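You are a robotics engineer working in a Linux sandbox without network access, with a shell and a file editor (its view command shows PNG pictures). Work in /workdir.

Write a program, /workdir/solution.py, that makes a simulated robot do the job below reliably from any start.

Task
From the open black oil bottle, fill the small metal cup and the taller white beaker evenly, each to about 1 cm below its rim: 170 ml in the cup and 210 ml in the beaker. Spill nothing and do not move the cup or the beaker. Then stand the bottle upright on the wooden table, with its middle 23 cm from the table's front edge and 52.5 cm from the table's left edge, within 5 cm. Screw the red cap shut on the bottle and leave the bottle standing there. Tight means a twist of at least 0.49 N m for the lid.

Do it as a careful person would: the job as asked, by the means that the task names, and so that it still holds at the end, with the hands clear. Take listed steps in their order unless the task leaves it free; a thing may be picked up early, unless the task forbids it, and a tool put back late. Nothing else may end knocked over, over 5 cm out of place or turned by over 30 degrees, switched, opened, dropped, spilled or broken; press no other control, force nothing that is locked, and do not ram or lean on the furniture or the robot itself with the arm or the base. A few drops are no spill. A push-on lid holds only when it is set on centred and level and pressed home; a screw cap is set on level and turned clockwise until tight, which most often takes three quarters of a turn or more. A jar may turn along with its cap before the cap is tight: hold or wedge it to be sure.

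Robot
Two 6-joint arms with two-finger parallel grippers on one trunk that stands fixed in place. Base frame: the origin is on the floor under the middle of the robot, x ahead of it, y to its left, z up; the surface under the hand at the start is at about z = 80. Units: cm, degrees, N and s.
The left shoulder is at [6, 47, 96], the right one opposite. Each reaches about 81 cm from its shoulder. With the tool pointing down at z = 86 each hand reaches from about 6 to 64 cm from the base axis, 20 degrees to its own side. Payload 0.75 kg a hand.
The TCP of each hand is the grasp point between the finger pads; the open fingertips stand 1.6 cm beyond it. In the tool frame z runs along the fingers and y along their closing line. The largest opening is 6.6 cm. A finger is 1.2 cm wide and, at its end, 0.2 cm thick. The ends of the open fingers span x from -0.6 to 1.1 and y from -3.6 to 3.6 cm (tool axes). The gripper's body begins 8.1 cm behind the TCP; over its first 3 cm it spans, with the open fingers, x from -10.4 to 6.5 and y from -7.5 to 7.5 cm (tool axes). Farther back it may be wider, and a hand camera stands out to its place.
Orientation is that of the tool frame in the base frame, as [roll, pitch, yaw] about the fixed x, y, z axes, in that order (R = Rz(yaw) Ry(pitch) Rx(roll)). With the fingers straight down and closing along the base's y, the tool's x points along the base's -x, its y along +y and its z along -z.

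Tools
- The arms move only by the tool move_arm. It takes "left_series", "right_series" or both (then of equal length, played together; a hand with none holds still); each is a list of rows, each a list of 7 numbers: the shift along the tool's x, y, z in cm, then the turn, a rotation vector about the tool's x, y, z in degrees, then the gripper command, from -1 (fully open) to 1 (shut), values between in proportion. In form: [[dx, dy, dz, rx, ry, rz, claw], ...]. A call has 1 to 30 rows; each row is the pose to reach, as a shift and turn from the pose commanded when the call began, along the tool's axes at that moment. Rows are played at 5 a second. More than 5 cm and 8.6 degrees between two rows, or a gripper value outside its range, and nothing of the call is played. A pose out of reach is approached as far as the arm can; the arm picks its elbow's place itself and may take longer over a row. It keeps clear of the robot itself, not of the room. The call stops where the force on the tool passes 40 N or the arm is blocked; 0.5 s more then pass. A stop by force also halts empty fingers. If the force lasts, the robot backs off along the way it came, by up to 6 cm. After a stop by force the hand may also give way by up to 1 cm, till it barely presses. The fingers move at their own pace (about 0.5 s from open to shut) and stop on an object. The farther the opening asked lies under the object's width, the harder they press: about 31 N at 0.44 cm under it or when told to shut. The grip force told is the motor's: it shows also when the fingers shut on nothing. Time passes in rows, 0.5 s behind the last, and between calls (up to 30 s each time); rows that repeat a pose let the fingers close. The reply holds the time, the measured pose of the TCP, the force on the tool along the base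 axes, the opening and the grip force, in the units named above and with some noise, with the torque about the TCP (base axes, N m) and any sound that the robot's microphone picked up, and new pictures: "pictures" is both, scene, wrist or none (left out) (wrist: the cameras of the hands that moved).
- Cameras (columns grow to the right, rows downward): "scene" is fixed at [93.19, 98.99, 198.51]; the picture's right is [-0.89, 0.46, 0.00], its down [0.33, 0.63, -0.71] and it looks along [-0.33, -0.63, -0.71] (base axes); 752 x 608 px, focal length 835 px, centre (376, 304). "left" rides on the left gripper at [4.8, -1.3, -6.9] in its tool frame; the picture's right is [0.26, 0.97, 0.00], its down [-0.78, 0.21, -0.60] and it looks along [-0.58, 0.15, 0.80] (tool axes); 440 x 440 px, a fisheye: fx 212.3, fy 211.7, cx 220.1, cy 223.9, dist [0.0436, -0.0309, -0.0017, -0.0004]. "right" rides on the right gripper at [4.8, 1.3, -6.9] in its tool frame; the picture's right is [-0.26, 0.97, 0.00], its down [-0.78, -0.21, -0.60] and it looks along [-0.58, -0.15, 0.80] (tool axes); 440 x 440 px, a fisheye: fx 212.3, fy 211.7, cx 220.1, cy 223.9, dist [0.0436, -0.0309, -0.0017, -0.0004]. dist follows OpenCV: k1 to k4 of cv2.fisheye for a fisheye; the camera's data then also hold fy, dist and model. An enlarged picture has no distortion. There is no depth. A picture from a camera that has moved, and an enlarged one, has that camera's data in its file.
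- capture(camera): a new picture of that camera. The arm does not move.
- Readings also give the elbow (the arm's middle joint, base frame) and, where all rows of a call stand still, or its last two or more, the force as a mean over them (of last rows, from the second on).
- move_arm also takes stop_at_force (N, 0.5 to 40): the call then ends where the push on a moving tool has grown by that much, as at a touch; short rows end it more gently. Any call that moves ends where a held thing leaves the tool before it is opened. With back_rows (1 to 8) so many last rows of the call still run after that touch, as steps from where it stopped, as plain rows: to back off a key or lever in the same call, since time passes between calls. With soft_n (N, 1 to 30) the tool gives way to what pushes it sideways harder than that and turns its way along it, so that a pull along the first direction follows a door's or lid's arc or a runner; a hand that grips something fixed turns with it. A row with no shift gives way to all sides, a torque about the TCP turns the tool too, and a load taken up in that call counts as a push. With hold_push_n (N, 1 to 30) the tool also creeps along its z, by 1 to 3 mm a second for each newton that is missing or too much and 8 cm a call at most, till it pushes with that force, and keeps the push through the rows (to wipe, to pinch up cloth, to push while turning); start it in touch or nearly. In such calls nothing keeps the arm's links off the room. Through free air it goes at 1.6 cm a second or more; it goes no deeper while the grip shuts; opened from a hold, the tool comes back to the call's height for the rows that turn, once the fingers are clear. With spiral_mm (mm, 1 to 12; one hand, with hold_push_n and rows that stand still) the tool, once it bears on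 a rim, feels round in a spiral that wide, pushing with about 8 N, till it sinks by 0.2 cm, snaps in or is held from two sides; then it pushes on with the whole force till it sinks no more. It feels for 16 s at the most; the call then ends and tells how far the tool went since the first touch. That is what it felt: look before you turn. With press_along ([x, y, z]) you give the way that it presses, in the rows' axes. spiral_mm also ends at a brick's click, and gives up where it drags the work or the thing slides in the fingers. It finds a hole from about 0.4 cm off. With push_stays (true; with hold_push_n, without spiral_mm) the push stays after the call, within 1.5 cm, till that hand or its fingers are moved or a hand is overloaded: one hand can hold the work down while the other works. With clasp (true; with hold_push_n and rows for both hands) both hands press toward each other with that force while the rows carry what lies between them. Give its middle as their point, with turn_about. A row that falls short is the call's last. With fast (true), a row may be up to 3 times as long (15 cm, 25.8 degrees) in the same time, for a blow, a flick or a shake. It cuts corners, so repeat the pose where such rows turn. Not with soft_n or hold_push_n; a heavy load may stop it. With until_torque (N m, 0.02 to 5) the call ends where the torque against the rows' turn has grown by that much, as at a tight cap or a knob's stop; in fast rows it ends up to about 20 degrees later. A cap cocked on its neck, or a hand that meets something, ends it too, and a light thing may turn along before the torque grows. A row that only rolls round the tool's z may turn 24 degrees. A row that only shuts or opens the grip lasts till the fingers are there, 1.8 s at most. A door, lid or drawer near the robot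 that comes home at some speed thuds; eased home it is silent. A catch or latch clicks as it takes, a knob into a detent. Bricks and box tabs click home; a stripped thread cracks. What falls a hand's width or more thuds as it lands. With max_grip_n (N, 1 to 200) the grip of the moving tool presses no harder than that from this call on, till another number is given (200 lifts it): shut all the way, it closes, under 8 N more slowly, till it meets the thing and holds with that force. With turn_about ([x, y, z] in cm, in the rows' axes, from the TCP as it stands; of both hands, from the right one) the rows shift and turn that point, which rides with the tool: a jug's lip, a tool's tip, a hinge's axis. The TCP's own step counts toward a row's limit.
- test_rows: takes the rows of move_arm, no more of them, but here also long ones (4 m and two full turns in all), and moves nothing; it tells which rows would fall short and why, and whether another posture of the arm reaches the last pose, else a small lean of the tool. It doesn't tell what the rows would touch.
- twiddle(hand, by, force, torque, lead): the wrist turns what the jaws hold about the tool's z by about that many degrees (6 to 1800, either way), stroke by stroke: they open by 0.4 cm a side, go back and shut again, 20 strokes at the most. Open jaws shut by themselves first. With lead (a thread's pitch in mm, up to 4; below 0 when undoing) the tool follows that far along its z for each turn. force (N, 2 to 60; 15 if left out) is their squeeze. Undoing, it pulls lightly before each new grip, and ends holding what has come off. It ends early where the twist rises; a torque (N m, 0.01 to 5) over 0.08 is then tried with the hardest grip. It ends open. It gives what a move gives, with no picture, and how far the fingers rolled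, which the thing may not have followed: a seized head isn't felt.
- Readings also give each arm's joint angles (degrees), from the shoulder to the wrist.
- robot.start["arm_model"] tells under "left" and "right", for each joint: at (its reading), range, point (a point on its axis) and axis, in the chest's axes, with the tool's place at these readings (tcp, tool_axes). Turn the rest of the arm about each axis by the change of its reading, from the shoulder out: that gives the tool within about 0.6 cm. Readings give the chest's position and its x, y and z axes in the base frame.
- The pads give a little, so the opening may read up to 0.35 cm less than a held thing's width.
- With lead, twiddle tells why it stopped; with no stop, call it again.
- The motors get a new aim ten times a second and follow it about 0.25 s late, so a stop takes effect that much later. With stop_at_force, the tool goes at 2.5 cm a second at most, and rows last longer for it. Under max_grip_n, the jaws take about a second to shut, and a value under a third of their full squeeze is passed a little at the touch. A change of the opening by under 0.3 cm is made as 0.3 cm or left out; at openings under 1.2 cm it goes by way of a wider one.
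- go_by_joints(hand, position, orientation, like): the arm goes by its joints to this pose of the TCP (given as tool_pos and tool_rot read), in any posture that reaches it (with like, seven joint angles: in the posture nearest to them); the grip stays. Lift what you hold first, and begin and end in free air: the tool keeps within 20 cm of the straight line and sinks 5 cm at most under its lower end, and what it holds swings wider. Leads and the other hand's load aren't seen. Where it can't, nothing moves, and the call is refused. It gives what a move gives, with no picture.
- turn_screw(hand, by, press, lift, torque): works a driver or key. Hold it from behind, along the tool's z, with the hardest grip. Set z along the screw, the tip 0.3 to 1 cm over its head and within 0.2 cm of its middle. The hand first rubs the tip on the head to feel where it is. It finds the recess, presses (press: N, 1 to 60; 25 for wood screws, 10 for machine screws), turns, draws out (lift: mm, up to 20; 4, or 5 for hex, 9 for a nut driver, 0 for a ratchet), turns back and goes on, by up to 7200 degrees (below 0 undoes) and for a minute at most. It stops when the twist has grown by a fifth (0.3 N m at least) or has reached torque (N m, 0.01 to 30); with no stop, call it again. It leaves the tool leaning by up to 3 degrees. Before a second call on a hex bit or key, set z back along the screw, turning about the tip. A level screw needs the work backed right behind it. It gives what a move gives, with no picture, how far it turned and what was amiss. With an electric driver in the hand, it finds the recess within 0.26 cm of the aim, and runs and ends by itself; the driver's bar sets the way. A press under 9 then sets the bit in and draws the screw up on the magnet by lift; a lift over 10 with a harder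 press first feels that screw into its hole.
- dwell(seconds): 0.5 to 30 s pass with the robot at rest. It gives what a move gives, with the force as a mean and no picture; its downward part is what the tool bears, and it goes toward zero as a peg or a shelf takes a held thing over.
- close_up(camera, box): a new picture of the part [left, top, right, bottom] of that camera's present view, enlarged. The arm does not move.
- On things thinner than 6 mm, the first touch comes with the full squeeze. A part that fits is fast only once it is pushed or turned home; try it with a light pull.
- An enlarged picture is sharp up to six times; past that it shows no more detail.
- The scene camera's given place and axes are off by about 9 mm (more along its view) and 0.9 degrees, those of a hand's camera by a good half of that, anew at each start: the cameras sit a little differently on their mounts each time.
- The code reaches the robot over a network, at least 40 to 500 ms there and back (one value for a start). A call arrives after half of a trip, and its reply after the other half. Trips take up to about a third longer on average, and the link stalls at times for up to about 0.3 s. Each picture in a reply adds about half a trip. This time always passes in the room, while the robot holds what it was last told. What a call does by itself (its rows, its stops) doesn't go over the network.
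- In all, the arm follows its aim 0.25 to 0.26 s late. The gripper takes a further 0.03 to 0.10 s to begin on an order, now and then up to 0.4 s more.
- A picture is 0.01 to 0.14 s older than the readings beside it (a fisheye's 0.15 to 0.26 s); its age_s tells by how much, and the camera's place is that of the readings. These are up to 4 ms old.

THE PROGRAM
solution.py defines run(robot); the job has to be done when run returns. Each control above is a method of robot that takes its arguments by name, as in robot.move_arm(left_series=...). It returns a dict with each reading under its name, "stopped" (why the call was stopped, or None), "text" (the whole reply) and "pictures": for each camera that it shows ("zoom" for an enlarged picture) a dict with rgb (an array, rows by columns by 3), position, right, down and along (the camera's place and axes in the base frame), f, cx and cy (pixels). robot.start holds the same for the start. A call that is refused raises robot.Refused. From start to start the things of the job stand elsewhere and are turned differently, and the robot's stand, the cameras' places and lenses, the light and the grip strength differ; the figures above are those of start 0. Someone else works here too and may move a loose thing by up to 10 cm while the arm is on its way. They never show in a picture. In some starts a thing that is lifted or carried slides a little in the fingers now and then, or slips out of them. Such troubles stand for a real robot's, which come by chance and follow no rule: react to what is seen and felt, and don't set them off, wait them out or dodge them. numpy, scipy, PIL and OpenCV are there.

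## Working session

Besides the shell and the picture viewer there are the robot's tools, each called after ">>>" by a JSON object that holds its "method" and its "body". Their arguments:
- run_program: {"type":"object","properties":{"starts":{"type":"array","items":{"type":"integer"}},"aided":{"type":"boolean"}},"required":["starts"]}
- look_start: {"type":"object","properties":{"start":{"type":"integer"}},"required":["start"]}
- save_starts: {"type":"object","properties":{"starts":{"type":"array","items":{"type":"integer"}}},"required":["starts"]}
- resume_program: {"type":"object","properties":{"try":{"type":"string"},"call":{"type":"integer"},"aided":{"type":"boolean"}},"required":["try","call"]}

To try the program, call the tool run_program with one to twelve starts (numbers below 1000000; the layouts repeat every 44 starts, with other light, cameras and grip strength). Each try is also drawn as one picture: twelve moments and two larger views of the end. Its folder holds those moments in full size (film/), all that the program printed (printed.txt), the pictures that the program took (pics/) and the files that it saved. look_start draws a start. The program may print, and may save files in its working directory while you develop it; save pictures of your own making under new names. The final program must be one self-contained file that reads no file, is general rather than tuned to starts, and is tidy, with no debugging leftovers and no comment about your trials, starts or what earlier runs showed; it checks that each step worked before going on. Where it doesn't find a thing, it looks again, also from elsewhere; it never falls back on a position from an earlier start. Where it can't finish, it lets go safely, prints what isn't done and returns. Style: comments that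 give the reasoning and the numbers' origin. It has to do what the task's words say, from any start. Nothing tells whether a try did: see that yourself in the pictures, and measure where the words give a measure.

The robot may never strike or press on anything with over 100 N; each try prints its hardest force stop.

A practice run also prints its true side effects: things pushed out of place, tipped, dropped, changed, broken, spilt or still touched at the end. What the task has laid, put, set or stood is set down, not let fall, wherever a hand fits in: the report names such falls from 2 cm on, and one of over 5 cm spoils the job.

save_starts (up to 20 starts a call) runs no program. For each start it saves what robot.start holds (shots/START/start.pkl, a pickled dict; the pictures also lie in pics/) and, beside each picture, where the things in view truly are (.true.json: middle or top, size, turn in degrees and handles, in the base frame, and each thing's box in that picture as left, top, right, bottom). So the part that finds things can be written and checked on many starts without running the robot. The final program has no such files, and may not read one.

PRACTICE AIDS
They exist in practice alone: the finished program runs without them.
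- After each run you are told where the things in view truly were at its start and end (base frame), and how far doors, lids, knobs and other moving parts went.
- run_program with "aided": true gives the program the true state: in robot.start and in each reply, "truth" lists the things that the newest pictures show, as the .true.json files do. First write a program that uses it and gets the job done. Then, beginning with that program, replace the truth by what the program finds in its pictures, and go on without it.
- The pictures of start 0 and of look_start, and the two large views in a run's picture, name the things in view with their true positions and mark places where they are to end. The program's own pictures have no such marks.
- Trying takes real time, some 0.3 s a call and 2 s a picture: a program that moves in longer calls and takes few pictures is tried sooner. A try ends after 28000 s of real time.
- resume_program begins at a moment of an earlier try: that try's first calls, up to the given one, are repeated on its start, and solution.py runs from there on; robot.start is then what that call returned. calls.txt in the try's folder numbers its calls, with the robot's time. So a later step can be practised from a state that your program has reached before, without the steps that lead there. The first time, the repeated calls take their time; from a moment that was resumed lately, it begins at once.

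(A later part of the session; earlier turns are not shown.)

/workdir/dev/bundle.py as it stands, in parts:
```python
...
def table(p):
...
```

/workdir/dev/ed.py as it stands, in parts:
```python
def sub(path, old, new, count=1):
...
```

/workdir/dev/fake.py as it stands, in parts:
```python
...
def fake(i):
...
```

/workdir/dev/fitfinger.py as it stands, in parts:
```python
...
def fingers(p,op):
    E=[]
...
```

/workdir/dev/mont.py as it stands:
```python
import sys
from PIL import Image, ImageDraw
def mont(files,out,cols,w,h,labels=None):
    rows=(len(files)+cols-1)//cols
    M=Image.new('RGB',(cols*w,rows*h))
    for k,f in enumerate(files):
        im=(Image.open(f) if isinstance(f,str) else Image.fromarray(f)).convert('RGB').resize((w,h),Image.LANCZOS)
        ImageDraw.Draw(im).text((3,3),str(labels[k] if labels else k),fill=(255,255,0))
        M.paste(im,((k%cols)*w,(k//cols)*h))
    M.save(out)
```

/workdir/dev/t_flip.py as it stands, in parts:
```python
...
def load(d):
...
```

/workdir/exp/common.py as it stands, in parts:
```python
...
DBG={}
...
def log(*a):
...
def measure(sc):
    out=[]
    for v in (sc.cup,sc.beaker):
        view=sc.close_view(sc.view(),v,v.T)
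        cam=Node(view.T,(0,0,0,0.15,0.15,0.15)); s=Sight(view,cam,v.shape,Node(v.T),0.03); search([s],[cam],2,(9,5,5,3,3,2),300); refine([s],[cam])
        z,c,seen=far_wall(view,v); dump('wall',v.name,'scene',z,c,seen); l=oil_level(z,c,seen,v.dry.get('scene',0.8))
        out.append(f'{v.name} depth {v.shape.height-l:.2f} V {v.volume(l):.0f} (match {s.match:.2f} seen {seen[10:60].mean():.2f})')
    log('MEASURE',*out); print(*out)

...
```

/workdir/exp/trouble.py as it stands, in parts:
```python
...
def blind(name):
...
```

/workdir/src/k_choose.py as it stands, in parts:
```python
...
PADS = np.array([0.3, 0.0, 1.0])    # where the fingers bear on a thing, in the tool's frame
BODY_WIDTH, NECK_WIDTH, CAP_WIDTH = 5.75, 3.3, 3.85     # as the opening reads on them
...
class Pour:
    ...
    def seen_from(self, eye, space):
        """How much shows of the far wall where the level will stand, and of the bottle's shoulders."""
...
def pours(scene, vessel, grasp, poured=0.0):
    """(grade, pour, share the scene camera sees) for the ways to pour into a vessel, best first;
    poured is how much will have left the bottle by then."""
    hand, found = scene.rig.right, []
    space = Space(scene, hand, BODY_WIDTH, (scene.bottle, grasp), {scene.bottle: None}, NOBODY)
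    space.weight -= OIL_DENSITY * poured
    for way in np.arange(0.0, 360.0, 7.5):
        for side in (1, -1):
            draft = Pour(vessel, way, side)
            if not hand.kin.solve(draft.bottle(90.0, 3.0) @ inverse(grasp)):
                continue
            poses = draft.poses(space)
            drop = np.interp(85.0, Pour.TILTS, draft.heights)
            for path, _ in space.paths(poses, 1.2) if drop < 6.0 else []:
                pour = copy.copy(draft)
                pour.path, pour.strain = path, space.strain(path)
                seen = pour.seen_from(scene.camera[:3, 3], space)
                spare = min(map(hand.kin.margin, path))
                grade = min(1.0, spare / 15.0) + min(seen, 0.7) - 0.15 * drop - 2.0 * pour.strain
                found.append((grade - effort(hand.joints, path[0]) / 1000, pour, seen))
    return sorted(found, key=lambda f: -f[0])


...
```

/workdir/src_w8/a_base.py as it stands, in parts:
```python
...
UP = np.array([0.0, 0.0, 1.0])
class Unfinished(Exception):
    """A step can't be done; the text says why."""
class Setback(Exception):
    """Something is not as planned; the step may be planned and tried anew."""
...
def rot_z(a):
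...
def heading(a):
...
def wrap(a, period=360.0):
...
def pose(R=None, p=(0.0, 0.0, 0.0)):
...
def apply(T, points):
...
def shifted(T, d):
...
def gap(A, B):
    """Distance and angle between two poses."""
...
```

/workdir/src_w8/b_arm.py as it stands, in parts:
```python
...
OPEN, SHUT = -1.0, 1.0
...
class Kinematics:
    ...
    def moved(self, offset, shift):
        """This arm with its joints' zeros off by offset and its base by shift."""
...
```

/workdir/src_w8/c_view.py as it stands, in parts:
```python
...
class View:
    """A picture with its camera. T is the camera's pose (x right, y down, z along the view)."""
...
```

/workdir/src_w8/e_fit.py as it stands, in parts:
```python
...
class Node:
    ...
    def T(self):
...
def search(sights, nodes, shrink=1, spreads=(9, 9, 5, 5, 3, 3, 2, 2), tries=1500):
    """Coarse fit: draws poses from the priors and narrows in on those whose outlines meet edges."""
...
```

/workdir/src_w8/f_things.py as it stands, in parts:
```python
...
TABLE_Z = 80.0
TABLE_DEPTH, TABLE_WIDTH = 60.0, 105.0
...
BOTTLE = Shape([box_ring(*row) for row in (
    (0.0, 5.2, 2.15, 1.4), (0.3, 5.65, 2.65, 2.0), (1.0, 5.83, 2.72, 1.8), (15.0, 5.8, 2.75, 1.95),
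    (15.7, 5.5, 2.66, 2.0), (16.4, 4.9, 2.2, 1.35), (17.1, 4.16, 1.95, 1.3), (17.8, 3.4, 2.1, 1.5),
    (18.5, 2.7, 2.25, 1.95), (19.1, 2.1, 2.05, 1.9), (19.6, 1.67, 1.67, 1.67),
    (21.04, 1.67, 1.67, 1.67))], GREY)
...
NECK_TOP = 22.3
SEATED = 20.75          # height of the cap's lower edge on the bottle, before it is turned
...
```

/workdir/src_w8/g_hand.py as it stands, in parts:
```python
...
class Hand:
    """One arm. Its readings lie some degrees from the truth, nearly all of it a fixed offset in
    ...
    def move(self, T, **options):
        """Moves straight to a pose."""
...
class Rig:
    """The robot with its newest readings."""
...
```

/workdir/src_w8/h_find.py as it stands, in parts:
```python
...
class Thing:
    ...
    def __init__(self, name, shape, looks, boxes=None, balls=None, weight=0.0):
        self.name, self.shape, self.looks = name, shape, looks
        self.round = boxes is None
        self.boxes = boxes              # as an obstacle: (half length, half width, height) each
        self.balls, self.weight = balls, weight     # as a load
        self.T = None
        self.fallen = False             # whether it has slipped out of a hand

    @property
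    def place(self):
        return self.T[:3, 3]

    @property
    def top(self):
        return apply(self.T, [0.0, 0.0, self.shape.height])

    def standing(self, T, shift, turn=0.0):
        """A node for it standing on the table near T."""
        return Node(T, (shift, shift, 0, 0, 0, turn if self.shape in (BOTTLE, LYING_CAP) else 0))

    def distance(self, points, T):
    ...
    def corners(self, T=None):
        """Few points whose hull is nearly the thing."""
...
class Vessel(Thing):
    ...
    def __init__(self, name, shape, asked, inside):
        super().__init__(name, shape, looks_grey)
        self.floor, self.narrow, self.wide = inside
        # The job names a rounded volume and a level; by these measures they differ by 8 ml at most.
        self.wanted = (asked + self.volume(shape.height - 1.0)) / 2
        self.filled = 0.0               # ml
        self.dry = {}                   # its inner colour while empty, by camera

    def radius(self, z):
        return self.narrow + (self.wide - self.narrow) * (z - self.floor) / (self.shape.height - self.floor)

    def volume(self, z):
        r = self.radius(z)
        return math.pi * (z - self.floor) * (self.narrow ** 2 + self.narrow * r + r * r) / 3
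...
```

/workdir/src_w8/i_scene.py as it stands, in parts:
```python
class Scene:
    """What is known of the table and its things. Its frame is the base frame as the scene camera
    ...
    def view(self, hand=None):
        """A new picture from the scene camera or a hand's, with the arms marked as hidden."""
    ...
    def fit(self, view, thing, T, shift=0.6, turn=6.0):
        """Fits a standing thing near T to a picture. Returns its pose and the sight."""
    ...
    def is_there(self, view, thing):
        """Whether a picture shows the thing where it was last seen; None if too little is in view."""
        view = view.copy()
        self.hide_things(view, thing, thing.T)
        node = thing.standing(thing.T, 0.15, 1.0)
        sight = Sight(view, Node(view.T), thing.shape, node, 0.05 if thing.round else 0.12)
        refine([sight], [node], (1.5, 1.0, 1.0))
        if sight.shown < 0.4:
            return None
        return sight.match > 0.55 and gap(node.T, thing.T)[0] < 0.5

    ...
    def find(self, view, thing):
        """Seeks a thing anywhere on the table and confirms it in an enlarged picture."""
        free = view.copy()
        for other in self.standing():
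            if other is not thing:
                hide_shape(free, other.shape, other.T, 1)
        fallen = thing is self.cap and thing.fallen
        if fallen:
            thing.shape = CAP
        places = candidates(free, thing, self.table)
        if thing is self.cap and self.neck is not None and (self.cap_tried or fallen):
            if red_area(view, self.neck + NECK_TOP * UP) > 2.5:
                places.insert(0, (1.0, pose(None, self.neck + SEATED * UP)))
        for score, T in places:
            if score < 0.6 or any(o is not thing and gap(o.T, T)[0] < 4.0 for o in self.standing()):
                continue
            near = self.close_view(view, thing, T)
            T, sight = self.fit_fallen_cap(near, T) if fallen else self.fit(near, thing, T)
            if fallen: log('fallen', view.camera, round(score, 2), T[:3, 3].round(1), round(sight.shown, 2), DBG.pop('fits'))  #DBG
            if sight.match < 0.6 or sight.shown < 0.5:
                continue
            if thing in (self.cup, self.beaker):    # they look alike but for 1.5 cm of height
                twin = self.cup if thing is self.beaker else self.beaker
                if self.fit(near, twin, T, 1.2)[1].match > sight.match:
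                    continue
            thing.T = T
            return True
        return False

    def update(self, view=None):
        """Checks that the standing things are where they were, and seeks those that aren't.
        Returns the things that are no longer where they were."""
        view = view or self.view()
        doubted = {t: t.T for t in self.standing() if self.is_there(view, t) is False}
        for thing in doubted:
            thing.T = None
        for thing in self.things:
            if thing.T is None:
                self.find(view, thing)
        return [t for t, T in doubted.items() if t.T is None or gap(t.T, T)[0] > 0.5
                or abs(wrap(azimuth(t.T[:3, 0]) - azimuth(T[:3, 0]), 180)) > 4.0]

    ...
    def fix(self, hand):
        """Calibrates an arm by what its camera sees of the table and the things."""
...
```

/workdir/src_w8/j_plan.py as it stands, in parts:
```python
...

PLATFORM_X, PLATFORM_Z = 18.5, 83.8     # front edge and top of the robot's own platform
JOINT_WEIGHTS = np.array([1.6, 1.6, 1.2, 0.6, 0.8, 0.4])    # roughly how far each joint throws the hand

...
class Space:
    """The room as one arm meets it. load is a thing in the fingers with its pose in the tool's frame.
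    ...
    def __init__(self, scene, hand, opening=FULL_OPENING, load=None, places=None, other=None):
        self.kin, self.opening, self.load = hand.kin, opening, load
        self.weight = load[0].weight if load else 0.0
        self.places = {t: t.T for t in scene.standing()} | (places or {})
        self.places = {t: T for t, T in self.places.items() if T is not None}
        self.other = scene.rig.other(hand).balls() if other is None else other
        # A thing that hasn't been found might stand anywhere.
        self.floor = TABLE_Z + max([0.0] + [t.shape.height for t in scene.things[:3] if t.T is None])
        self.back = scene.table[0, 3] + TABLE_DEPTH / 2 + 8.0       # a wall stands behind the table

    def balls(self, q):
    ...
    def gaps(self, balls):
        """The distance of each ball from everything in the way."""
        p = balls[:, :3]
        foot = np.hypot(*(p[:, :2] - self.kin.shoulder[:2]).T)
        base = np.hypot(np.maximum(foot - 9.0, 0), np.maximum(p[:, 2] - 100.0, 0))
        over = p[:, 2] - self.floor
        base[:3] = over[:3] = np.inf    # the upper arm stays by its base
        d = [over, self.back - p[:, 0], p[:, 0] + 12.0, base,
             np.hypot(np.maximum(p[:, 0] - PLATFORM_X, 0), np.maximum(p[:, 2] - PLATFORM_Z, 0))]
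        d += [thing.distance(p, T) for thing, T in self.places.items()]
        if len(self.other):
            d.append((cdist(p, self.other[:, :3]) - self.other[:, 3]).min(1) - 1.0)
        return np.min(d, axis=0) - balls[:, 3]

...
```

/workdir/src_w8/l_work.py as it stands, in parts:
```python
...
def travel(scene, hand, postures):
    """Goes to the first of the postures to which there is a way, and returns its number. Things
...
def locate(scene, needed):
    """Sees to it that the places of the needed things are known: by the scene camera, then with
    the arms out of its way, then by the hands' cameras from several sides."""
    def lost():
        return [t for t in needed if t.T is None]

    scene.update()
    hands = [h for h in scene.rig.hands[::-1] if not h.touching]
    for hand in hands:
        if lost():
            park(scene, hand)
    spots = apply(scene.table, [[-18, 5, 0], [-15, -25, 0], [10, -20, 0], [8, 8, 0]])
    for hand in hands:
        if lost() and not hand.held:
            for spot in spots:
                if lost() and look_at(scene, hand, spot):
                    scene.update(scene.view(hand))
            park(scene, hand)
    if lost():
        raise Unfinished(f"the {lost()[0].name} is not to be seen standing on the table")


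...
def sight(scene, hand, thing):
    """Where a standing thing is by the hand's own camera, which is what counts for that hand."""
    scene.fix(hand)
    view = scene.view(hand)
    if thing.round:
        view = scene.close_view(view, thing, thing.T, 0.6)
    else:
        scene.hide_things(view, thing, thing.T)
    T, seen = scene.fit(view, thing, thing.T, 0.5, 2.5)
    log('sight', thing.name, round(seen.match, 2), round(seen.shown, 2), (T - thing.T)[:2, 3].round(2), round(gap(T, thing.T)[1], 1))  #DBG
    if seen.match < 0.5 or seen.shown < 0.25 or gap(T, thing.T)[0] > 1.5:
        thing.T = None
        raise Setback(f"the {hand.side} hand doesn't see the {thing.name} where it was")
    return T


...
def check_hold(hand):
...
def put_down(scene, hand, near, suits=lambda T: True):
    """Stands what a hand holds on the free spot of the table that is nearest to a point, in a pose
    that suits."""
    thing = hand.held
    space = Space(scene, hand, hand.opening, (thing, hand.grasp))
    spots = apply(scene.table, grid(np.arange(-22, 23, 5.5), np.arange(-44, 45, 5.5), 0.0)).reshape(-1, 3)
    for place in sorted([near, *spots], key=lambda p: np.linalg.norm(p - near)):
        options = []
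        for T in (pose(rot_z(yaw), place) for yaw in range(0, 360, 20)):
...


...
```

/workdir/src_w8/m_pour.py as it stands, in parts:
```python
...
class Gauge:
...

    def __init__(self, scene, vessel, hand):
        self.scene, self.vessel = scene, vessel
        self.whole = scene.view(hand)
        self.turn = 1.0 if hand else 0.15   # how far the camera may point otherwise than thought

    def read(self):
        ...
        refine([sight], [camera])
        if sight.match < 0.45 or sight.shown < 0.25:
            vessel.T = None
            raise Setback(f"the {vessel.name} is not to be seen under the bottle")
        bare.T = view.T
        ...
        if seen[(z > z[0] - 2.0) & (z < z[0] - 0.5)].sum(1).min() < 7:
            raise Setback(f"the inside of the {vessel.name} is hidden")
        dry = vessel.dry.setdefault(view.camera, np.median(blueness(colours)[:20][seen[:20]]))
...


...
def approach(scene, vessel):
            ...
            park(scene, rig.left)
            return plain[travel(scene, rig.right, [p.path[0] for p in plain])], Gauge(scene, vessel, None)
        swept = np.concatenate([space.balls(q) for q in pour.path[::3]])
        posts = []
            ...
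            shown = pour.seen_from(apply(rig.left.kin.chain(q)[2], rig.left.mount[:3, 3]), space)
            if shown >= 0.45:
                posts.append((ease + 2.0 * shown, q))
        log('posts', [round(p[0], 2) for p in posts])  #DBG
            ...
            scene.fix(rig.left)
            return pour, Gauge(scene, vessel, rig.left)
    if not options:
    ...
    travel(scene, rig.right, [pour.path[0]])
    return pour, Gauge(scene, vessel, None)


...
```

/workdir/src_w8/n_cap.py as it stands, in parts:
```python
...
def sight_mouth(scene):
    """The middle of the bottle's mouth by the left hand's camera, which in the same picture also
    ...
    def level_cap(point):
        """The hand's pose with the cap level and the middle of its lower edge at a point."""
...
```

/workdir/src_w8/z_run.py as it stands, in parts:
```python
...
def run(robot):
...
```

```bash
cd /workdir && cut -c1-260 runs/056_start247825/log.txt | grep -v "^\[.*travel" | tail -40; python3 - <<'EOF'
import sys,glob
sys.path.insert(0,'/workdir/dev')
from mont import mont
L=sorted(glob.glob('runs/056_start247825/g_*.png'))
mont([L[0],L[-2],L[-1]],'dev/m.png',3,600,485,[L[0][-9:],L[-2][-9:],L[-1][-9:]])
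EOF
```

```text
[12 2] off [ 0.7  -0.67  0.  ] cam [ 82. -67. 173.] [array([-0.1,  0.1,  0.2, -2. ,  0.8, -0.3,  0.5, -0.1,  0.2]), array([ 0.1, -0.2, -0.4,  1.8, -1.2, -1.7,  0.8, -0. , -0.1])]
[12 2] bottle [28.41  0.81] [0.01 0.19] -0.8
[12 2] cup [ 51.61 -19.06] [0.   0.11] 
[12 2] beaker [ 33.66 -18.1 ] [-0.05  0.18] 
[12 2] cap [26.34 17.54] [0.03 0.21] 
[14 2] holds {(10.0, 11.0): 1.0, (0.0, 12.5): 1.0, (20.0, 12.5): 0.98} 6 [(0.87, (20.0, 12.5)), (0.82, (20.0, 12.5)), (0.55, (10.0, 11.0)), (0.51, (0.0, 12.5)), (0.49, (10.0, 11.0)), (0.45, (0.0, 12.5))] [-0.54 -0.54 -0.52 -0.51 -0.52 -0.51]
[24 32] sight bottle 0.71 1.0 [-0.03  0.04] 1.2
[27 41] at r tcp [27.74  0.54 93.18] op 6.6 0.1 [27.7, 1.3, 91.1] -148.0 0 False 
[28 42] shut r tcp [27.76  0.53 93.19] op 5.72 32.5 [27.7, 1.3, 91.2] -148.0 0 False 
[29 45] lifted r tcp [27.69  0.46 94.82] op 5.72 33.5 [27.6, 1.2, 92.8] -148.0 1 True 
[30 45] pours cup [(1.01, 165.0, 1, 0.53, 2.5, 0.0), (1.0, 180.0, 1, 0.53, 2.5, 0.0), (0.95, 157.5, 1, 0.47, 2.5, 0.0), (0.94, 172.5, 1, 0.47, 2.5, 0.0)]
[44 64] track 1.00 0.88 [ 0.3 -0.5 -0.2  0.7]
[47 71] GAUGE 0.96 0.29 [-0.01 -0.    0.01] [ 51.61 -19.06]
[47 71]   tilt 80.00/79.70 V 0 Q 0.0 v 0.96 0.29 b 0.98 0.39 [ 0.4 -0.  -0.1  0.2] depth 7.50 [-0.6  0.1  2.5] 80
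[49 73] GAUGE 0.95 0.25 [-0.01 -0.    0.01] [ 51.61 -19.06]
[49 73]   tilt 80.50/80.40 V 0 Q 0.0 v 0.95 0.25 b 0.98 0.37 [ 0.4 -0.  -0.1  0.2] depth 7.50 [-0.7  0.   2.8] 81
[51 75] GAUGE 1.0 0.22 [-0.01 -0.    0.01] [ 51.61 -19.06]
[55 89] SETBACK fill the cup is not to be seen under the bottle
[63 100] pours cup [(1.04, 165.0, 1, 0.53, 2.5, 0.0), (1.02, 180.0, 1, 0.53, 2.5, 0.0), (0.98, 157.5, 1, 0.47, 2.5, 0.0), (0.97, 172.5, 1, 0.47, 2.5, 0.0)]
[74 119] track 0.99 0.88 [ 0.3 -0.5 -0.1  0.6]
[77 126] GAUGE 0.98 0.32 [-0.01 -0.    0.01] [ 51.6  -19.06]
[77 126]   tilt 80.00/79.83 V 0 Q 0.0 v 0.98 0.32 b 0.98 0.38 [ 0.3 -0.  -0.1  0.1] depth 7.50 [-0.7  0.   2.3] 80
[79 128] GAUGE 0.92 0.32 [-0.01 -0.    0.01] [ 51.6  -19.06]
[79 128]   tilt 80.50/80.34 V 0 Q 0.0 v 0.92 0.32 b 1.00 0.37 [ 0.3 -0.  -0.1  0. ] depth 7.50 [-0.8 -0.   2.3] 80
[81 129] GAUGE 1.0 0.21 [-0.01 -0.    0.  ] [ 51.6  -19.06]
[85 143] SETBACK fill the cup is not to be seen under the bottle
[86 144] saved x 86
[86 144] UNFINISHED stop
```

View /workdir/dev/m.png

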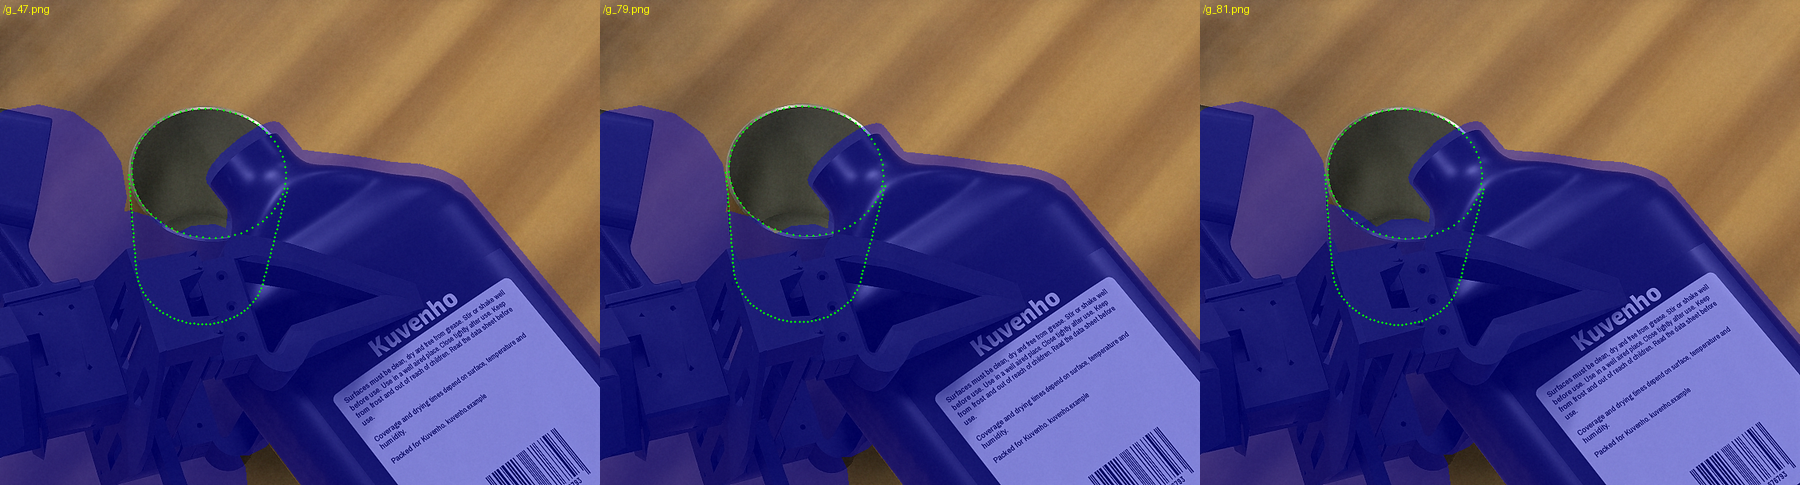

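```bash
cd /workdir && grep -n "log(" src/*.py | sed 's/  #DBG//' | cut -c1-200 | grep -i "sight\|mouth\|fix\|track\|find\|mount\|table\|stood\|seen"; python3 - <<'EOF'
import glob,re,numpy as np,collections
F=[f for f in glob.glob('/workdir/runs/0[45]*_start*/log.txt') if int(f.split('/')[-2][:3])>=40]
print(len(F))
D=collections.defaultdict(list)
for f in F:
    per=collections.defaultdict(list)
    for l in open(f):
        if m:=re.search(r'\] sight (\w+) ([\d.]+) ([\d.]+)',l): per['sight '+m[1]].append((float(m[2]),float(m[3])))
        if m:=re.search(r' v ([\d.]+) ([\d.]+) b ([\d.]+) ([\d.]+)',l): per['gauge'].append((float(m[1]),float(m[2]))); per['gauge b'].append((float(m[3]),float(m[4])))
        if m:=re.search(r'\] track ([\d.]+) ([\d.]+)',l): per['track'].append((float(m[1]),float(m[2])))
        if m:=re.search(r'\] mouth ([\d.]+) ([\d.]+)',l): per['mouth'].append((float(m[1]),float(m[2])))
    for k,v in per.items(): D[k].append((*np.min(v,0),f.split('/')[-2]))
for k,v in D.items():
    print(k,len(v),'\n  match',[(a,c) for a,b,c in sorted(v)[:6]],'\n  shown',[(b,c) for a,b,c in sorted(v,key=lambda x:x[1])[:6]])
EOF
grep -h "SETBACK\|UNFIN" runs/04[0-9]_start*/log.txt runs/05[0-2]_start*/log.txt | sed 's/^\[[0-9 ]*\] //' | cut -c1-90 | sort | uniq -c | sort -rn
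```

```text
src/i_scene.py:155:            if fallen: log('fallen', view.camera, round(score, 2), T[:3, 3].round(1), round(sight.shown, 2), DBG.pop('fits'))
src/l_work.py:145:    log('sight', thing.name, round(seen.match, 2), round(seen.shown, 2), (T - thing.T)[:2, 3].round(2), round(gap(T, thing.T)[1], 1))
src/l_work.py:205:    log('track', DBG['track'])
src/n_cap.py:100:    log('stood', round(seen.match, 2), round(seen.shown, 2), (T - stand.T)[:2, 3].round(2), round(gap(T, stand.T)[1], 1))
src/n_cap.py:122:        log('mouth', round(seen.match, 2), round(seen.shown, 2), (node.T - mouth)[:3, 3].round(2), 'cap', DBG['track'])
37
mouth 23 
  match [(np.float64(0.78), '040_start545'), (np.float64(0.79), '052_start599'), (np.float64(0.85), '052_start611'), (np.float64(0.88), '040_start547'), (np.float64(0.91), '052_start612'), (np.float64(0.91), '052_start613')] 
  shown [(np.float64(0.55), '052_start572'), (np.float64(0.63), '046_start551'), (np.float64(0.65), '040_start537'), (np.float64(0.66), '048_start551'), (np.float64(0.67), '047_start551'), (np.float64(0.67), '052_start611')]
sight bottle 20 
  match [(np.float64(0.55), '040_start545'), (np.float64(0.65), '052_start574'), (np.float64(0.66), '052_start614'), (np.float64(0.71), '056_start247825'), (np.float64(0.72), '040_start547'), (np.float64(0.74), '052_start584')] 
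  shown [(np.float64(0.6), '040_start544'), (np.float64(0.63), '052_start574'), (np.float64(0.65), '052_start599'), (np.float64(0.66), '052_start576'), (np.float64(0.67), '052_start611'), (np.float64(0.67), '052_start604')]
track 20 
  match [(np.float64(0.0), '040_start544'), (np.float64(0.53), '052_start613'), (np.float64(0.55), '040_start545'), (np.float64(0.63), '052_start614'), (np.float64(0.66), '052_start574'), (np.float64(0.68), '052_start604')] 
  shown [(np.float64(0.0), '040_start544'), (np.float64(0.19), '052_start613'), (np.float64(0.33), '052_start599'), (np.float64(0.41), '052_start614'), (np.float64(0.41), '052_start576'), (np.float64(0.41), '052_start572')]
gauge 20 
  match [(np.float64(0.62), '052_start574'), (np.float64(0.84), '040_start537'), (np.float64(0.84), '040_start545'), (np.float64(0.85), '040_start547'), (np.float64(0.87), '052_start612'), (np.float64(0.88), '052_start604')] 
  shown [(np.float64(0.25), '056_start247825'), (np.float64(0.64), '040_start537'), (np.float64(0.68), '052_start604'), (np.float64(0.76), '040_start544'), (np.float64(0.76), '052_start612'), (np.float64(0.78), '052_start613')]
gauge b 20 
  match [(np.float64(0.61), '040_start545'), (np.float64(0.65), '040_start561'), (np.float64(0.66), '052_start608'), (np.float64(0.68), '040_start547'), (np.float64(0.72), '052_start574'), (np.float64(0.72), '052_start610')] 
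  shown [(np.float64(0.36), '040_start544'), (np.float64(0.36), '052_start574'), (np.float64(0.36), '052_start599'), (np.float64(0.37), '056_start247825'), (np.float64(0.39), '052_start613'), (np.float64(0.4), '052_start610')]
sight cap 29 
  match [(np.float64(0.59), '052_start610'), (np.float64(0.74), '041_start532'), (np.float64(0.75), '042_start564'), (np.float64(0.76), '042_start569'), (np.float64(0.78), '042_start566'), (np.float64(0.82), '042_start568')] 
  shown [(np.float64(0.67), '051_start551'), (np.float64(1.0), '052_start614'), (np.float64(1.0), '052_start608'), (np.float64(1.0), '042_start540'), (np.float64(1.0), '052_start576'), (np.float64(1.0), '052_start611')]
     23 SETBACK fetch_cap the left arm finds no way
      8 SETBACK fetch_cap the cap slipped out of the fingers
      2 SETBACK the cap slipped out of the fingers
      2 SETBACK close_bottle the cap slipped out of the fingers
      1 UNFINISHED the left hand can't both take the cap and screw it on
      1 UNFIN the left arm finds no way
      1 UNFIN the cap can't be stood upright
      1 SETBACK stand_bottle the cap slipped out of the fingers
      1 SETBACK stand_bottle the bottle slipped out of the fingers
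      1 SETBACK fill the right hand doesn't see the bottle where it was
      1 SETBACK fill the cup is not to be seen under the bottle
      1 SETBACK fill the cap is not where it was
      1 SETBACK fill the bottle slipped out of the fingers
```

```bash
cd /workdir && nproc && cat dev/t_plan.py && grep -h "mouth\|spiral" runs/052_start572/log.txt runs/052_start599/log.txt | cut -c1-200; grep -h "\] sight" runs/052_*/log.txt | cut -c1-100 | head -40; grep -n "\.T = None\|\.T, .* = None" src/*.py; sed -n 104,180p src/n_cap.py
```

```text
2
exec(open('/workdir/dev/fake.py').read())
import warnings;warnings.simplefilter('ignore')
PARK=np.array([-10,-35,115,0,90,0.])
for i in eval(sys.argv[1]):
    rig,sc=fake(i);t0=time.time();put(rig.left,PARK);out=f'{i:2d}'
    g=[hold_grade(sc,h,[sc.cup,sc.beaker]) for h in BODY_HOLDS]
    w=[(reachable(sc,rig.right,sc.bottle,sc.bottle.T,body_grasps([h])) or [(-9,)])[0][0] for h in BODY_HOLDS]
    print(out,np.array(g),np.array(w),f'[{time.time()-t0:.1f}]',flush=True)
[225 315] mouth 1.0 0.83 [-0.39  0.25  0.18] cap 0.99 0.72 [ 0.4 -0.  -0.3 -6.9]
[230 322] mouth 1.0 0.55 [-0.34  0.19  0.17] cap 1.00 0.72 [ 0.4 -0.  -0.3 -7.2]
[272 365] mouth 0.87 1.0 [ 0.13 -0.02  0.15] cap 1.00 0.69 [-0.   0.  -0.2 -0.2]
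[277 371] mouth 0.79 0.79 [ 0.12 -0.02  0.14] cap 0.99 0.71 [-0.   0.  -0.2 -0.5]
[25 32] sight bottle 0.84 1.0 [ 0.03 -0.01] 1.2
[186 245] sight cap 0.98 1.0 [-0.27  0.34] 0.0
[27 34] sight bottle 1.0 0.64 [-0.06  0.07] 0.4
[62 98] sight bottle 0.65 0.63 [-0.03 -0.26] 5.6
[245 314] sight cap 1.0 1.0 [ 0.1  -0.05] 0.0
[28 32] sight bottle 0.88 1.0 [ 0.02 -0.07] 0.3
[69 106] sight bottle 0.81 0.66 [ 0.04 -0.2 ] 0.7
[262 318] sight cap 1.0 1.0 [0.01 0.09] 0.0
[24 26] sight bottle 0.74 1.0 [0.14 0.08] 0.3
[218 234] sight cap 1.0 1.0 [-0.07 -0.09] 0.0
[26 34] sight bottle 1.0 0.65 [-0.06 -0.01] 0.0
[61 101] sight bottle 0.76 0.71 [0.36 0.  ] 0.2
[236 305] sight cap 1.0 1.0 [ 0.03 -0.02] 0.0
[30 37] sight bottle 0.81 0.69 [0.36 0.06] 0.5
[150 179] sight bottle 0.83 0.67 [ 0.19 -0.04] 0.4
[242 293] sight cap 1.0 1.0 [-0.03  0.05] 0.0
[27 34] sight bottle 0.89 0.89 [ 0.03 -0.07] 0.1
[231 251] sight cap 1.0 1.0 [ 0.01 -0.02] 0.0
[24 28] sight bottle 0.88 1.0 [-0.08  0.2 ] 4.1
[229 252] sight bottle 0.77 1.0 [-0.06  0.02] 0.4
[250 291] sight cap 0.59 1.0 [ 0.02 -0.26] 0.0
[25 32] sight bottle 0.8 0.67 [0.28 0.33] 0.5
[221 237] sight cap 1.0 1.0 [ 0.1  -0.06] 0.0
[27 40] sight bottle 0.89 0.9 [ 0.01 -0.02] 1.9
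[212 240] sight cap 1.0 1.0 [-0.04 -0.01] 0.0
[27 31] sight bottle 0.75 1.0 [ 0.12 -0.03] 0.1
[60 90] sight bottle 0.86 0.96 [ 0.05 -0.17] 1.8
[241 289] sight cap 1.0 1.0 [0.04 0.16] 0.0
[33 46] sight bottle 0.66 1.0 [-0.2   0.01] 0.4
[69 124] sight bottle 0.76 0.92 [-0.04  0.11] 0.3
[231 344] sight cap 1.0 1.0 [0.02 0.14] 0.0
src/h_find.py:78:        self.T = None
src/i_scene.py:172:            thing.T = None
src/l_work.py:147:        thing.T = None
src/l_work.py:174:        thing.T = None
src/l_work.py:193:        thing.T, thing.fallen = None, True
src/m_pour.py:66:            vessel.T = None
src/n_cap.py:27:                cap.T = None        # it is sought anew, which shows whether the right end is up
src/n_cap.py:97:        bottle.T = None


def sight_mouth(scene):
    """The middle of the bottle's mouth by the left hand's camera, which in the same picture also
    corrects how the cap lies in the fingers."""
    rig, hand = scene.rig, scene.rig.left
    mouth = pose(None, scene.neck + BOTTLE.height * UP)
    whole = scene.view(hand)
    points = np.concatenate([scene.cap.corners(hand.pose @ hand.grasp), apply(mouth, circle(0.0, 2.6, 8))])
    view = rig.zoom(whole, points, 0.1)
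    hide_fingers(view, hand.pose, hand.opening)
    scene.track(hand, view)
    hide_shape(view, CAP, hand.pose @ hand.grasp, 4)
    for spread, shrink in ((0.6, 3), (1.2, 6)):
        node = Node(mouth, (spread, spread, 0.4, 0.5, 0.5, 0))
        seen = Sight(view, Node(view.T), MOUTH, node, 0.01)
        search([seen], [node], shrink, (9, 9, 5, 5, 3, 3, 2, 2), 800)
        refine([seen], [node])
        log('mouth', round(seen.match, 2), round(seen.shown, 2), (node.T - mouth)[:3, 3].round(2), 'cap', DBG['track'])  #DBG
        if seen.match > 0.6 and seen.shown > 0.5:
            return node.T[:3, 3]
    raise Setback("the left hand doesn't see the bottle's mouth")


def feel_round(hand, middle):
    """Slides the cap on the neck's rim in a widening spiral about a pose that presses lightly. Returns
    whether it dropped in, which it does within 0.1 cm of the axis; the turns lie about that far apart."""
    height = hand.pose[2, 3]
    for turns in np.arange(1.0, 8.0, 1 / 16).reshape(-1, 16):
        path = hand.kin.follow(hand.joints, [shifted(middle, 0.12 * t * heading(360.0 * t)) for t in turns])
        if path:
            hand.drive(path, speed=1.5)
        if hand.pose[2, 3] < height - 0.3:
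            log('spiral', turns[0])  #DBG
            return True
    return False


def seat_cap(scene, posture):
    """Sets the cap level on the neck, with the left arm near a posture."""
    hand = scene.rig.left
    start = hand.kin.chain(posture)[2]

    def level_cap(point):
        """The hand's pose with the cap level and the middle of its lower edge at a point."""
        tool = inverse(hand.grasp)
        return pose(rot_z(azimuth(start[:3, 2]) - azimuth(tool[:3, 2])), point) @ tool

    above = hand.kin.follow(posture, line(start, level_cap(scene.neck + (NECK_TOP + 2.5) * UP)))
    travel(scene, hand, above[-1:] if above else [])
    scene.fix(hand)
    for _ in range(3):
        check_hold(hand)
        for _ in range(3):
            rim = level_cap(sight_mouth(scene) + (NECK_TOP - BOTTLE.height) * UP)
            over, close = shifted(rim, 1.3 * UP), shifted(rim, 0.35 * UP)
            d, a = gap(hand.pose, over)
            hand.settle(over, 0.1)
            if d < 1.0 and a < 3.0:
                break
        for height in (0.95, 0.65):     # short steps in free air teach the joints' friction on the way down
            hand.move(shifted(rim, height * UP), speed=2.0)
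        hand.settle(close, 0.08)
        st(hand, f'close {(hand.pose - close)[:3, 3].round(2)}', scene.cap)  #DBG
        on_neck = 0.35 + 0.65 * (NECK_TOP - SEATED)
        sunk = hand.lower(close, 2.4, 0.5)
        st(hand, f'sunk {sunk:.2f} {(hand.pose - close)[:2, 3].round(2)}', scene.cap)  #DBG
        if sunk < on_neck and feel_round(hand, shifted(close, -(sunk + 0.5) * UP)):
            hand.lower(hand.pose, 2.0, 0.6)
        st(hand, f'sunk at last {close[2, 3] - hand.pose[2, 3]:.2f}', scene.cap)  #DBG
        if close[2, 3] - hand.pose[2, 3] > on_neck:
            return
        hand.move(over, speed=3.0)
        hand.touching = False
    raise Setback("the cap doesn't go onto the neck")
```

```bash
cd /workdir && python3 - <<'EOF'
import sys; sys.path.insert(0,'dev')
from ed import *
# platform
sub('j_plan.py','''PLATFORM_X, PLATFORM_Z = 18.5, 83.8     # front edge and top of the robot's own platform
''','''PLATFORM_Z = 83.8       # top of the robot's own platform
''')
sub('j_plan.py','''        self.floor = TABLE_Z + max([0.0] + [t.shape.height for t in scene.things[:3] if t.T is None])
        self.back = scene.table[0, 3] + TABLE_DEPTH / 2 + 8.0       # a wall stands behind the table
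''','''        unknown = [t for t in scene.things[:3] if t.T is None and not t.gone]
        self.floor = TABLE_Z + max([0.0] + [t.shape.height for t in unknown])
        # The platform ends 1.5 cm or more before the table, and a wall stands behind it. Both are
        # reckoned from the table, so that the scene camera's error drops out.
        self.front = scene.table[0, 3] - TABLE_DEPTH / 2 - 1.5
        self.back = scene.table[0, 3] + TABLE_DEPTH / 2 + 8.0
''')
sub('j_plan.py','p[:, 0] - PLATFORM_X','p[:, 0] - self.front')
# leeway
sub('h_find.py','''        self.fallen = False             # whether it has slipped out of a hand
''','''        self.fallen = False             # whether it has slipped out of a hand
        self.gone = False               # whether it has been sought everywhere in vain
        self.missed = []                # the poses at which a picture failed to show it

    def lose(self):
        self.missed.append(self.T)
        self.T = None

    @property
    def leeway(self):
        """How much worse a fit may be. A thing that was found again just where it had been missed is
        only hard to see there, and the same view must not fail over and over."""
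        return 0.1 * min(2, sum(gap(T, self.T)[0] < 0.5 for T in self.missed))
''')
sub('i_scene.py','return sight.match > 0.55 and gap(node.T, thing.T)[0] < 0.5','return sight.match > 0.55 - thing.leeway and gap(node.T, thing.T)[0] < 0.5')
sub('i_scene.py','''            if thing.T is None:
                self.find(view, thing)
''','''            if thing.T is None and not self.find(view, thing) and thing in doubted:
                thing.missed.append(doubted[thing])
''')
sub('i_scene.py','''            thing.T = T
            return True''','''            thing.T, thing.gone = T, False
            return True''')
sub('l_work.py','''    if seen.match < 0.5 or seen.shown < 0.25 or gap(T, thing.T)[0] > 1.5:
        thing.T = None
''','''    if seen.match < 0.5 - thing.leeway or seen.shown < 0.25 or gap(T, thing.T)[0] > 1.5:
        thing.lose()
''')
sub('l_work.py','''    if lost():
        raise Unfinished(f"the {lost()[0].name} is not''','''    for thing in lost():
        thing.gone = True
    if lost():
        raise Unfinished(f"the {lost()[0].name} is not''')
sub('l_work.py','''    thing = hand.held
    space = Space(scene, hand, hand.opening, (thing, hand.grasp))
''','''    thing = hand.held
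    with contextlib.suppress(Unfinished):       # no spot counts as free while a thing is still to be sought
        locate(scene, [t for t in scene.things[:3] if not t.gone])
    space = Space(scene, hand, hand.opening, (thing, hand.grasp))
''')
# gauge
sub('m_pour.py','''        if sight.match < 0.45 or sight.shown < 0.25:
            vessel.T = None
''','''        # The hand may hide all but the far rim. That arc is enough, but the shorter it is, the better
        # it must fit.
        needed = np.interp(sight.shown, [0.1, 0.3], [0.75, 0.45]) - vessel.leeway
        if sight.match < needed or sight.shown < 0.08:
            vessel.lose()
''')
sub('h_find.py','''        self.dry = {}                   # its inner colour while empty, by camera
''','''        self.dry = {}                   # its inner colour while empty, by camera
        self.blind = []                 # (camera, way of the pour) where its level could not be read

    def trust(self, camera, way):
        """Halves with each pour from about this way at which that camera lost the level."""
        return 0.5 ** sum(camera == c and abs(wrap(way - w)) < 20.0 for c, w in self.blind)
''')
sub('k_choose.py','seen = pour.seen_from(scene.camera[:3, 3], space)','seen = pour.seen_from(scene.camera[:3, 3], space) * vessel.trust("scene", way)')
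sub('m_pour.py','''            if shown >= 0.45:
                posts''','''            if shown * vessel.trust("left", pour.way) >= 0.45:
                posts''')
# mouth
sub('n_cap.py','''    """The middle of the bottle's mouth by the left hand's camera, which in the same picture also
    corrects how the cap lies in the fingers."""''','''    """The middle of the bottle's mouth by the left hand's camera, or None. The same picture also
    corrects how the cap lies in the fingers."""''')
sub('n_cap.py','''        if seen.match > 0.6 and seen.shown > 0.5:
            return node.T[:3, 3]
    raise Setback("the left hand doesn't see the bottle's mouth")
''','''        if seen.match > 0.6 and seen.shown > 0.4:
            return node.T[:3, 3]
    return None
''')
sub('n_cap.py','''    scene.fix(hand)
    for _ in range(3):
        check_hold(hand)
        for _ in range(3):
            rim = level_cap(sight_mouth(scene) + (NECK_TOP - BOTTLE.height) * UP)
''','''    scene.fix(hand)
    mouth = None
    for _ in range(3):
        check_hold(hand)
        for look in range(5):
            seen = sight_mouth(scene)
            mouth = mouth if seen is None else seen     # close above it, the cap may hide it
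            if mouth is None and look > 2:
                raise Setback("the left hand doesn't see the bottle's mouth")
            if mouth is None:
                hand.move(shifted(hand.pose, 1.5 * UP), speed=4.0)
                continue
            rim = level_cap(mouth + (NECK_TOP - BOTTLE.height) * UP)
''')
EOF
sed -n '/^def run_in/,$p' src/m_pour.py; sed -n '/^def attempt/,/^def go_along/p' src/l_work.py
```

```text
def run_in(scene, gauge, volume):
    """Yields the tilts to go to, from one at which nothing flows, until the volume is about to be in."""
    history, tilt = [], scene.dry_tilt
    while tilt < Pour.TILTS[-1]:
        yield tilt
        now = gauge.read()
        history.append((scene.rig.last["time"], now))
        shown = [h for h in history[-3:] if h[1] > 0]
        cycle = history[-1][0] - history[-2][0] if len(history) > 1 else 2.5
        flow = max(0.0, np.polyfit(*zip(*shown), 1)[0]) if len(shown) > 1 else 0.0
        log(f'  tilt {tilt:.2f}/{tilt_of(scene.rig.right):.2f} V {now:.0f} Q {flow:.1f}', DBG['g'], lip_error(scene, DBG['pour']))  #DBG
        # What is on its way, and what runs until the bottle is back, makes some 1.5 s of flow.
        if now + flow * (1.5 + 0.5 * cycle) >= volume - 1.0:
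            scene.dry_tilt = max(scene.dry_tilt, tilt - 3.0)
            return
        step = 0.2 * cycle      # while nothing shows: the flow then never passes 8 ml/s
        if len(shown) > 1:
            wanted = np.clip((volume - now) / (4.0 + 2.0 * cycle), 1.5, 6.0)
            more = math.sqrt(wanted * OUTFLOW) - math.sqrt(flow * OUTFLOW)
            step = np.clip((0.5 * more + flow * cycle) / ML_PER_DEGREE, -0.5, step)
        tilt += step
    raise Unfinished("the bottle is empty")


def fill(scene, vessel, later):
    """Fills a vessel to within 6 ml of what it should hold; later are the vessels still to come."""
    hand, bottle = scene.rig.right, scene.bottle
    hold_bottle(scene, [vessel] + later)
    locate(scene, [scene.cup, scene.beaker])
    pour, gauge = approach(scene, vessel)
    DBG['pour'] = pour  #DBG

    def turn(to, spin):
        if stopped := tilt_to(hand, pour, to, spin):
            raise Setback(f"the right arm stopped: {stopped}")

    try:
        # Before the bottle comes close to the vessel, both are checked once more.
        turn(45.0, 18.0)
        watch(scene)
        check_grasp(scene, hand)
        turn(scene.dry_tilt - 4.0, 18.0)
        for _ in range(4):
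            for to in run_in(scene, gauge, vessel.wanted):
                turn(to, 8.0)
            turn(tilt_of(hand) - 7.0, 25.0)
            scene.rig.call("dwell", seconds=2.5)    # the stream ends, the last drops fall
            now = gauge.read()
            log('settled', vessel.name, round(now, 1), DBG['g'])  #DBG
            hand.load = bottle.weight = bottle.weight - OIL_DENSITY * (now - vessel.filled)
            vessel.filled = now
            if now > vessel.wanted - 6.0:
                break
    finally:
        # Whatever has happened, the stream must end while the lip is still over the vessel.
        if hand.held and tilt_of(hand) > scene.dry_tilt - 2.0:
            tilt_to(hand, pour, scene.dry_tilt - 6.0, 25.0)
            scene.rig.call("dwell", seconds=2.5)
        for spin in (20.0, 10.0, 10.0, 10.0):
            if not hand.held or not tilt_to(hand, pour, 0.0, spin):
                break


def attempt(step, *arguments, tries=8):
    """Does a step, anew after each setback. A step plans from whatever state it finds."""
    for _ in range(tries):
        try:
            return step(*arguments)
        except Setback as setback:
            why = setback
            log('SETBACK', step.__name__, why)  #DBG
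    raise Unfinished(str(why))


def watch(scene, view=None):
    if moved := scene.update(view):
        raise Setback(f"the {moved[0].name} is not where it was")


def go_along(hand, path, **options):
```

```bash
cd /workdir && python3 - <<'EOF'
import sys; sys.path.insert(0,'dev')
from ed import *
sub('m_pour.py','''    def __init__(self, scene, vessel, hand):
        self.scene, self.vessel = scene, vessel
''','''    def __init__(self, scene, vessel, pour, hand=None):
        self.scene, self.vessel, self.way = scene, vessel, pour.way
''')
sub('m_pour.py','''            vessel.lose()
''','''            vessel.lose()
            vessel.blind.append((view.camera, self.way))
''')
sub('m_pour.py','''            raise Setback(f"the inside of the''','''            vessel.blind.append((view.camera, self.way))
            raise Setback(f"the inside of the''')
sub('m_pour.py','''            return plain[travel(scene, rig.right, [p.path[0] for p in plain])], Gauge(scene, vessel, None)
''','''            pour = plain[travel(scene, rig.right, [p.path[0] for p in plain])]
            return pour, Gauge(scene, vessel, pour)
''')
sub('m_pour.py','Gauge(scene, vessel, rig.left)','Gauge(scene, vessel, pour, rig.left)')
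sub('m_pour.py','return pour, Gauge(scene, vessel, None)','return pour, Gauge(scene, vessel, pour)')
EOF
sed -i 's/^    for v in (sc.cup,sc.beaker):$/    for v in (v for v in (sc.cup,sc.beaker) if v.T is not None):/' exp/common.py
cat > dev/sim.py <<'EOF'
"""The whole program on an ideal kinematic robot with perfect sight: finds dead ends of the planning."""
exec(''.join(l for f in sorted(__import__('glob').glob('/workdir/src/[a-z]_*.py')) for l in open(f) if '#DBG' not in l))
import glob,pickle,json,sys,time,warnings,os
warnings.simplefilter('ignore'); np.set_printoptions(suppress=True,precision=2,linewidth=200,legacy='1.25')
LAY={}
STARTS=[int(d.split('/')[-1]) for d in glob.glob('/workdir/shots/*') if os.path.exists(d+'/start.pkl')]
for i in STARTS:
    for c in ['left','right','scene']:
        for t in json.load(open(f'/workdir/shots/{i}/pics/000_{c}.true.json'))['things']: LAY.setdefault(i%44,{})[t['name']]=t
def tpose(t):
    c=t['centre'];return pose(rot_z(t['yaw']),[c[0],c[1],80.0])
W={}; NOTES=[]
Hand.joints=property(lambda h:h.q); Hand.opening=property(lambda h:h.op)
def _drive(h,path,**o):
    h.q=np.array(path[-1]); W['spin']=W.get('spin',0)
    return None
Hand.drive=_drive
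Hand.jump=lambda h,q:_drive(h,[q]); Hand.synchronise=lambda h,l=0:None; Hand.order=lambda h,q,s=0:None
def _play(h,poses,claw=None,**o):
    if claw is not None: h.claw=claw
    if h.claw!=SHUT: h.op=6.6
    elif not h.held or h.op>6:
        p=apply(h.pose,PADS); sc=W['sc']
        h.op=CAP_WIDTH if h.held is sc.cap or np.linalg.norm(p-apply(W['T'](sc.cap),UP*1.3))<1.5 else NECK_WIDTH if p[2]>98 else BODY_WIDTH
Hand.play=_play
def _lower(h,T,most,lag):
    h.touching=True; z=(T@h.grasp)[2,3]; d=z-(TABLE_Z+SEATED if z>95 else TABLE_Z)
    h.move(shifted(T,-d*UP)); return d
Hand.lower=_lower
_reading=Hand.reading
def reading(h,n):
    if n=='torque':
        if h.side=='left': W['n']=W.get('n',0)+1; return [0,0,0.2 if W['n']<22 else 1.7]
        return [0,0,0.0]
    return _reading(h,n)
Hand.reading=reading
Rig.call=lambda r,n,**a:{}
def _update(sc,view=None):
    for t in sc.things:
        if t.T is None: t.T=W['last'][t]
        W['last'][t]=t.T
    return []
Scene.update=_update; Scene.view=lambda sc,h=None:None; Scene.fix=lambda sc,h:True; Scene.close_view=lambda *a:None
class S: match=shown=1.0
Scene.fit=lambda sc,v,t,T,*a:(T,S)
Scene.hide_things=lambda *a:None
check_grasp=lambda sc,h:None
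sight_mouth=lambda sc:sc.neck+BOTTLE.height*UP
class Gauge:
    def __init__(s,sc,v,pour,hand=None):
        s.v=v; sp=Space(sc,sc.rig.right,BODY_WIDTH,(sc.bottle,sc.rig.right.grasp))
        seen=pour.seen_from(sc.camera[:3,3],sp)
        if hand or seen<0.45 or pour.strain>0.3: NOTES.append(f'{v.name}:{"hand" if hand else "scene"} seen {seen:.2f} strain {pour.strain:.2f}')
    def read(s): return s.v.wanted
def run_in(sc,g,v): yield 95.0
_attempt=attempt
def attempt(step,*a,tries=8):
    def logged(*a):
        try: return step(*a)
        except Setback as e: NOTES.append(f'SETBACK {step.__name__}: {e}'); raise
    return _attempt(logged,*a,tries=3)
_shift=shift_bottle
def shift_bottle(*a): NOTES.append('shift'); return _shift(*a)
def episode(seed,moved):
    rng=np.random.default_rng(seed); L=seed%44; W.clear(); NOTES.clear()
    own=[i for i in STARTS if i%44==L]; i=own[rng.integers(len(own))]
    class R: start=pickle.load(open(f'/workdir/shots/{i}/start.pkl','rb')); Refused=KeyError
    off=np.append(rng.normal(0,1.1,2),0); lay=LAY[L]
    Hand.read_pose0=Hand.read_pose
    rig=Rig(R); sc=Scene(rig); W['sc']=sc; W['T']=lambda t:t.T
    for h in rig.hands:
        e=np.concatenate([rng.normal(0,1,6)*[.5,.5,.5,2,1.2,2],off+rng.normal(0,.4,3)*[1,1,.5]])
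        h.errors=e; h.kin=h.nominal.moved(e[:6],e[6:]); h.q=h.read_joints+e[:6]; h.op=6.6
    cam=pickle.load(open(f'/workdir/shots/{STARTS[rng.integers(len(STARTS))]}/start.pkl','rb'))
    sc.camera=View(cam['pictures']['scene'],'scene').T
    sc.table=pose(None,np.array(lay['long wooden table']['top'] if 'long wooden table' in lay else TABLE44)+off)
    for t,n in zip(sc.things,('motor oil bottle','oil cup','coolant beaker','lid')):
        t.T=shifted(tpose(lay[n]),off) if n in lay else pose(None,[29+off[0],sc.table[1,3]+5,80])
    what=''
    if moved:
        t=sc.things[rng.choice(moved)]
        for _ in range(100):
            d=rng.uniform(4,10)*heading(rng.uniform(0,360)); T=shifted(t.T,d); c=t.corners(T)
            if (np.abs(c-sc.table[:3,3])[:,:2]<[29.5,52]).all() and all(o is t or o.distance(c,o.T).min()>1.5 and t.distance(o.corners(),T).min()>1.5 for o in sc.things):
                t.T=T; what=f'{t.name}{d[:2].round(0)}'; break
    W['last']={t:t.T for t in sc.things}; W['places']=[(t.place-off)[:2].round(0).tolist() for t in sc.things]
    globals()['survey']=lambda s:None
    class Mk:
        def __new__(c,r): return sc
    g=globals(); keep=g['Scene'],g['Rig']; g['Scene']=Mk; g['Rig']=lambda r:None; out=[]; g['print']=out.append
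    t0=time.time()
    try: run(R)
    except Exception as e:
        import traceback; out.append('CRASH '+traceback.format_exc()[-600:])
    finally: g['Scene'],g['Rig']=keep; del g['print']
    ok=out[0].startswith('Cup')
    print(seed,L,what,'ok' if ok else ('FAIL',out,W['places'],(sc.table[:2,3]-off[:2]).round(1)),NOTES,f'[{time.time()-t0:.0f}s]',flush=True)
    return sc
TABLE44=[50,7.5,80]
if __name__=='__main__':
    for s in eval(sys.argv[1]): episode(s,eval(sys.argv[2]))
EOF
python3 - <<'EOF'
exec(open('/workdir/dev/fake.py').read())
print([k for k,L in LAY.items() if 'long wooden table' not in L],[k for k,L in LAY.items() if 'lid' not in L])
EOF
export OMP_NUM_THREADS=1 OPENBLAS_NUM_THREADS=1; timeout 500 python3 dev/sim.py "[8,52,17,1]" "[]"
```

```text
[26] [12, 30]
8 8  ok ['shift'] [8s]
52 8  ok ['shift'] [9s]
17 17  ok [] [5s]
1 1  ok ['shift'] [10s]
```

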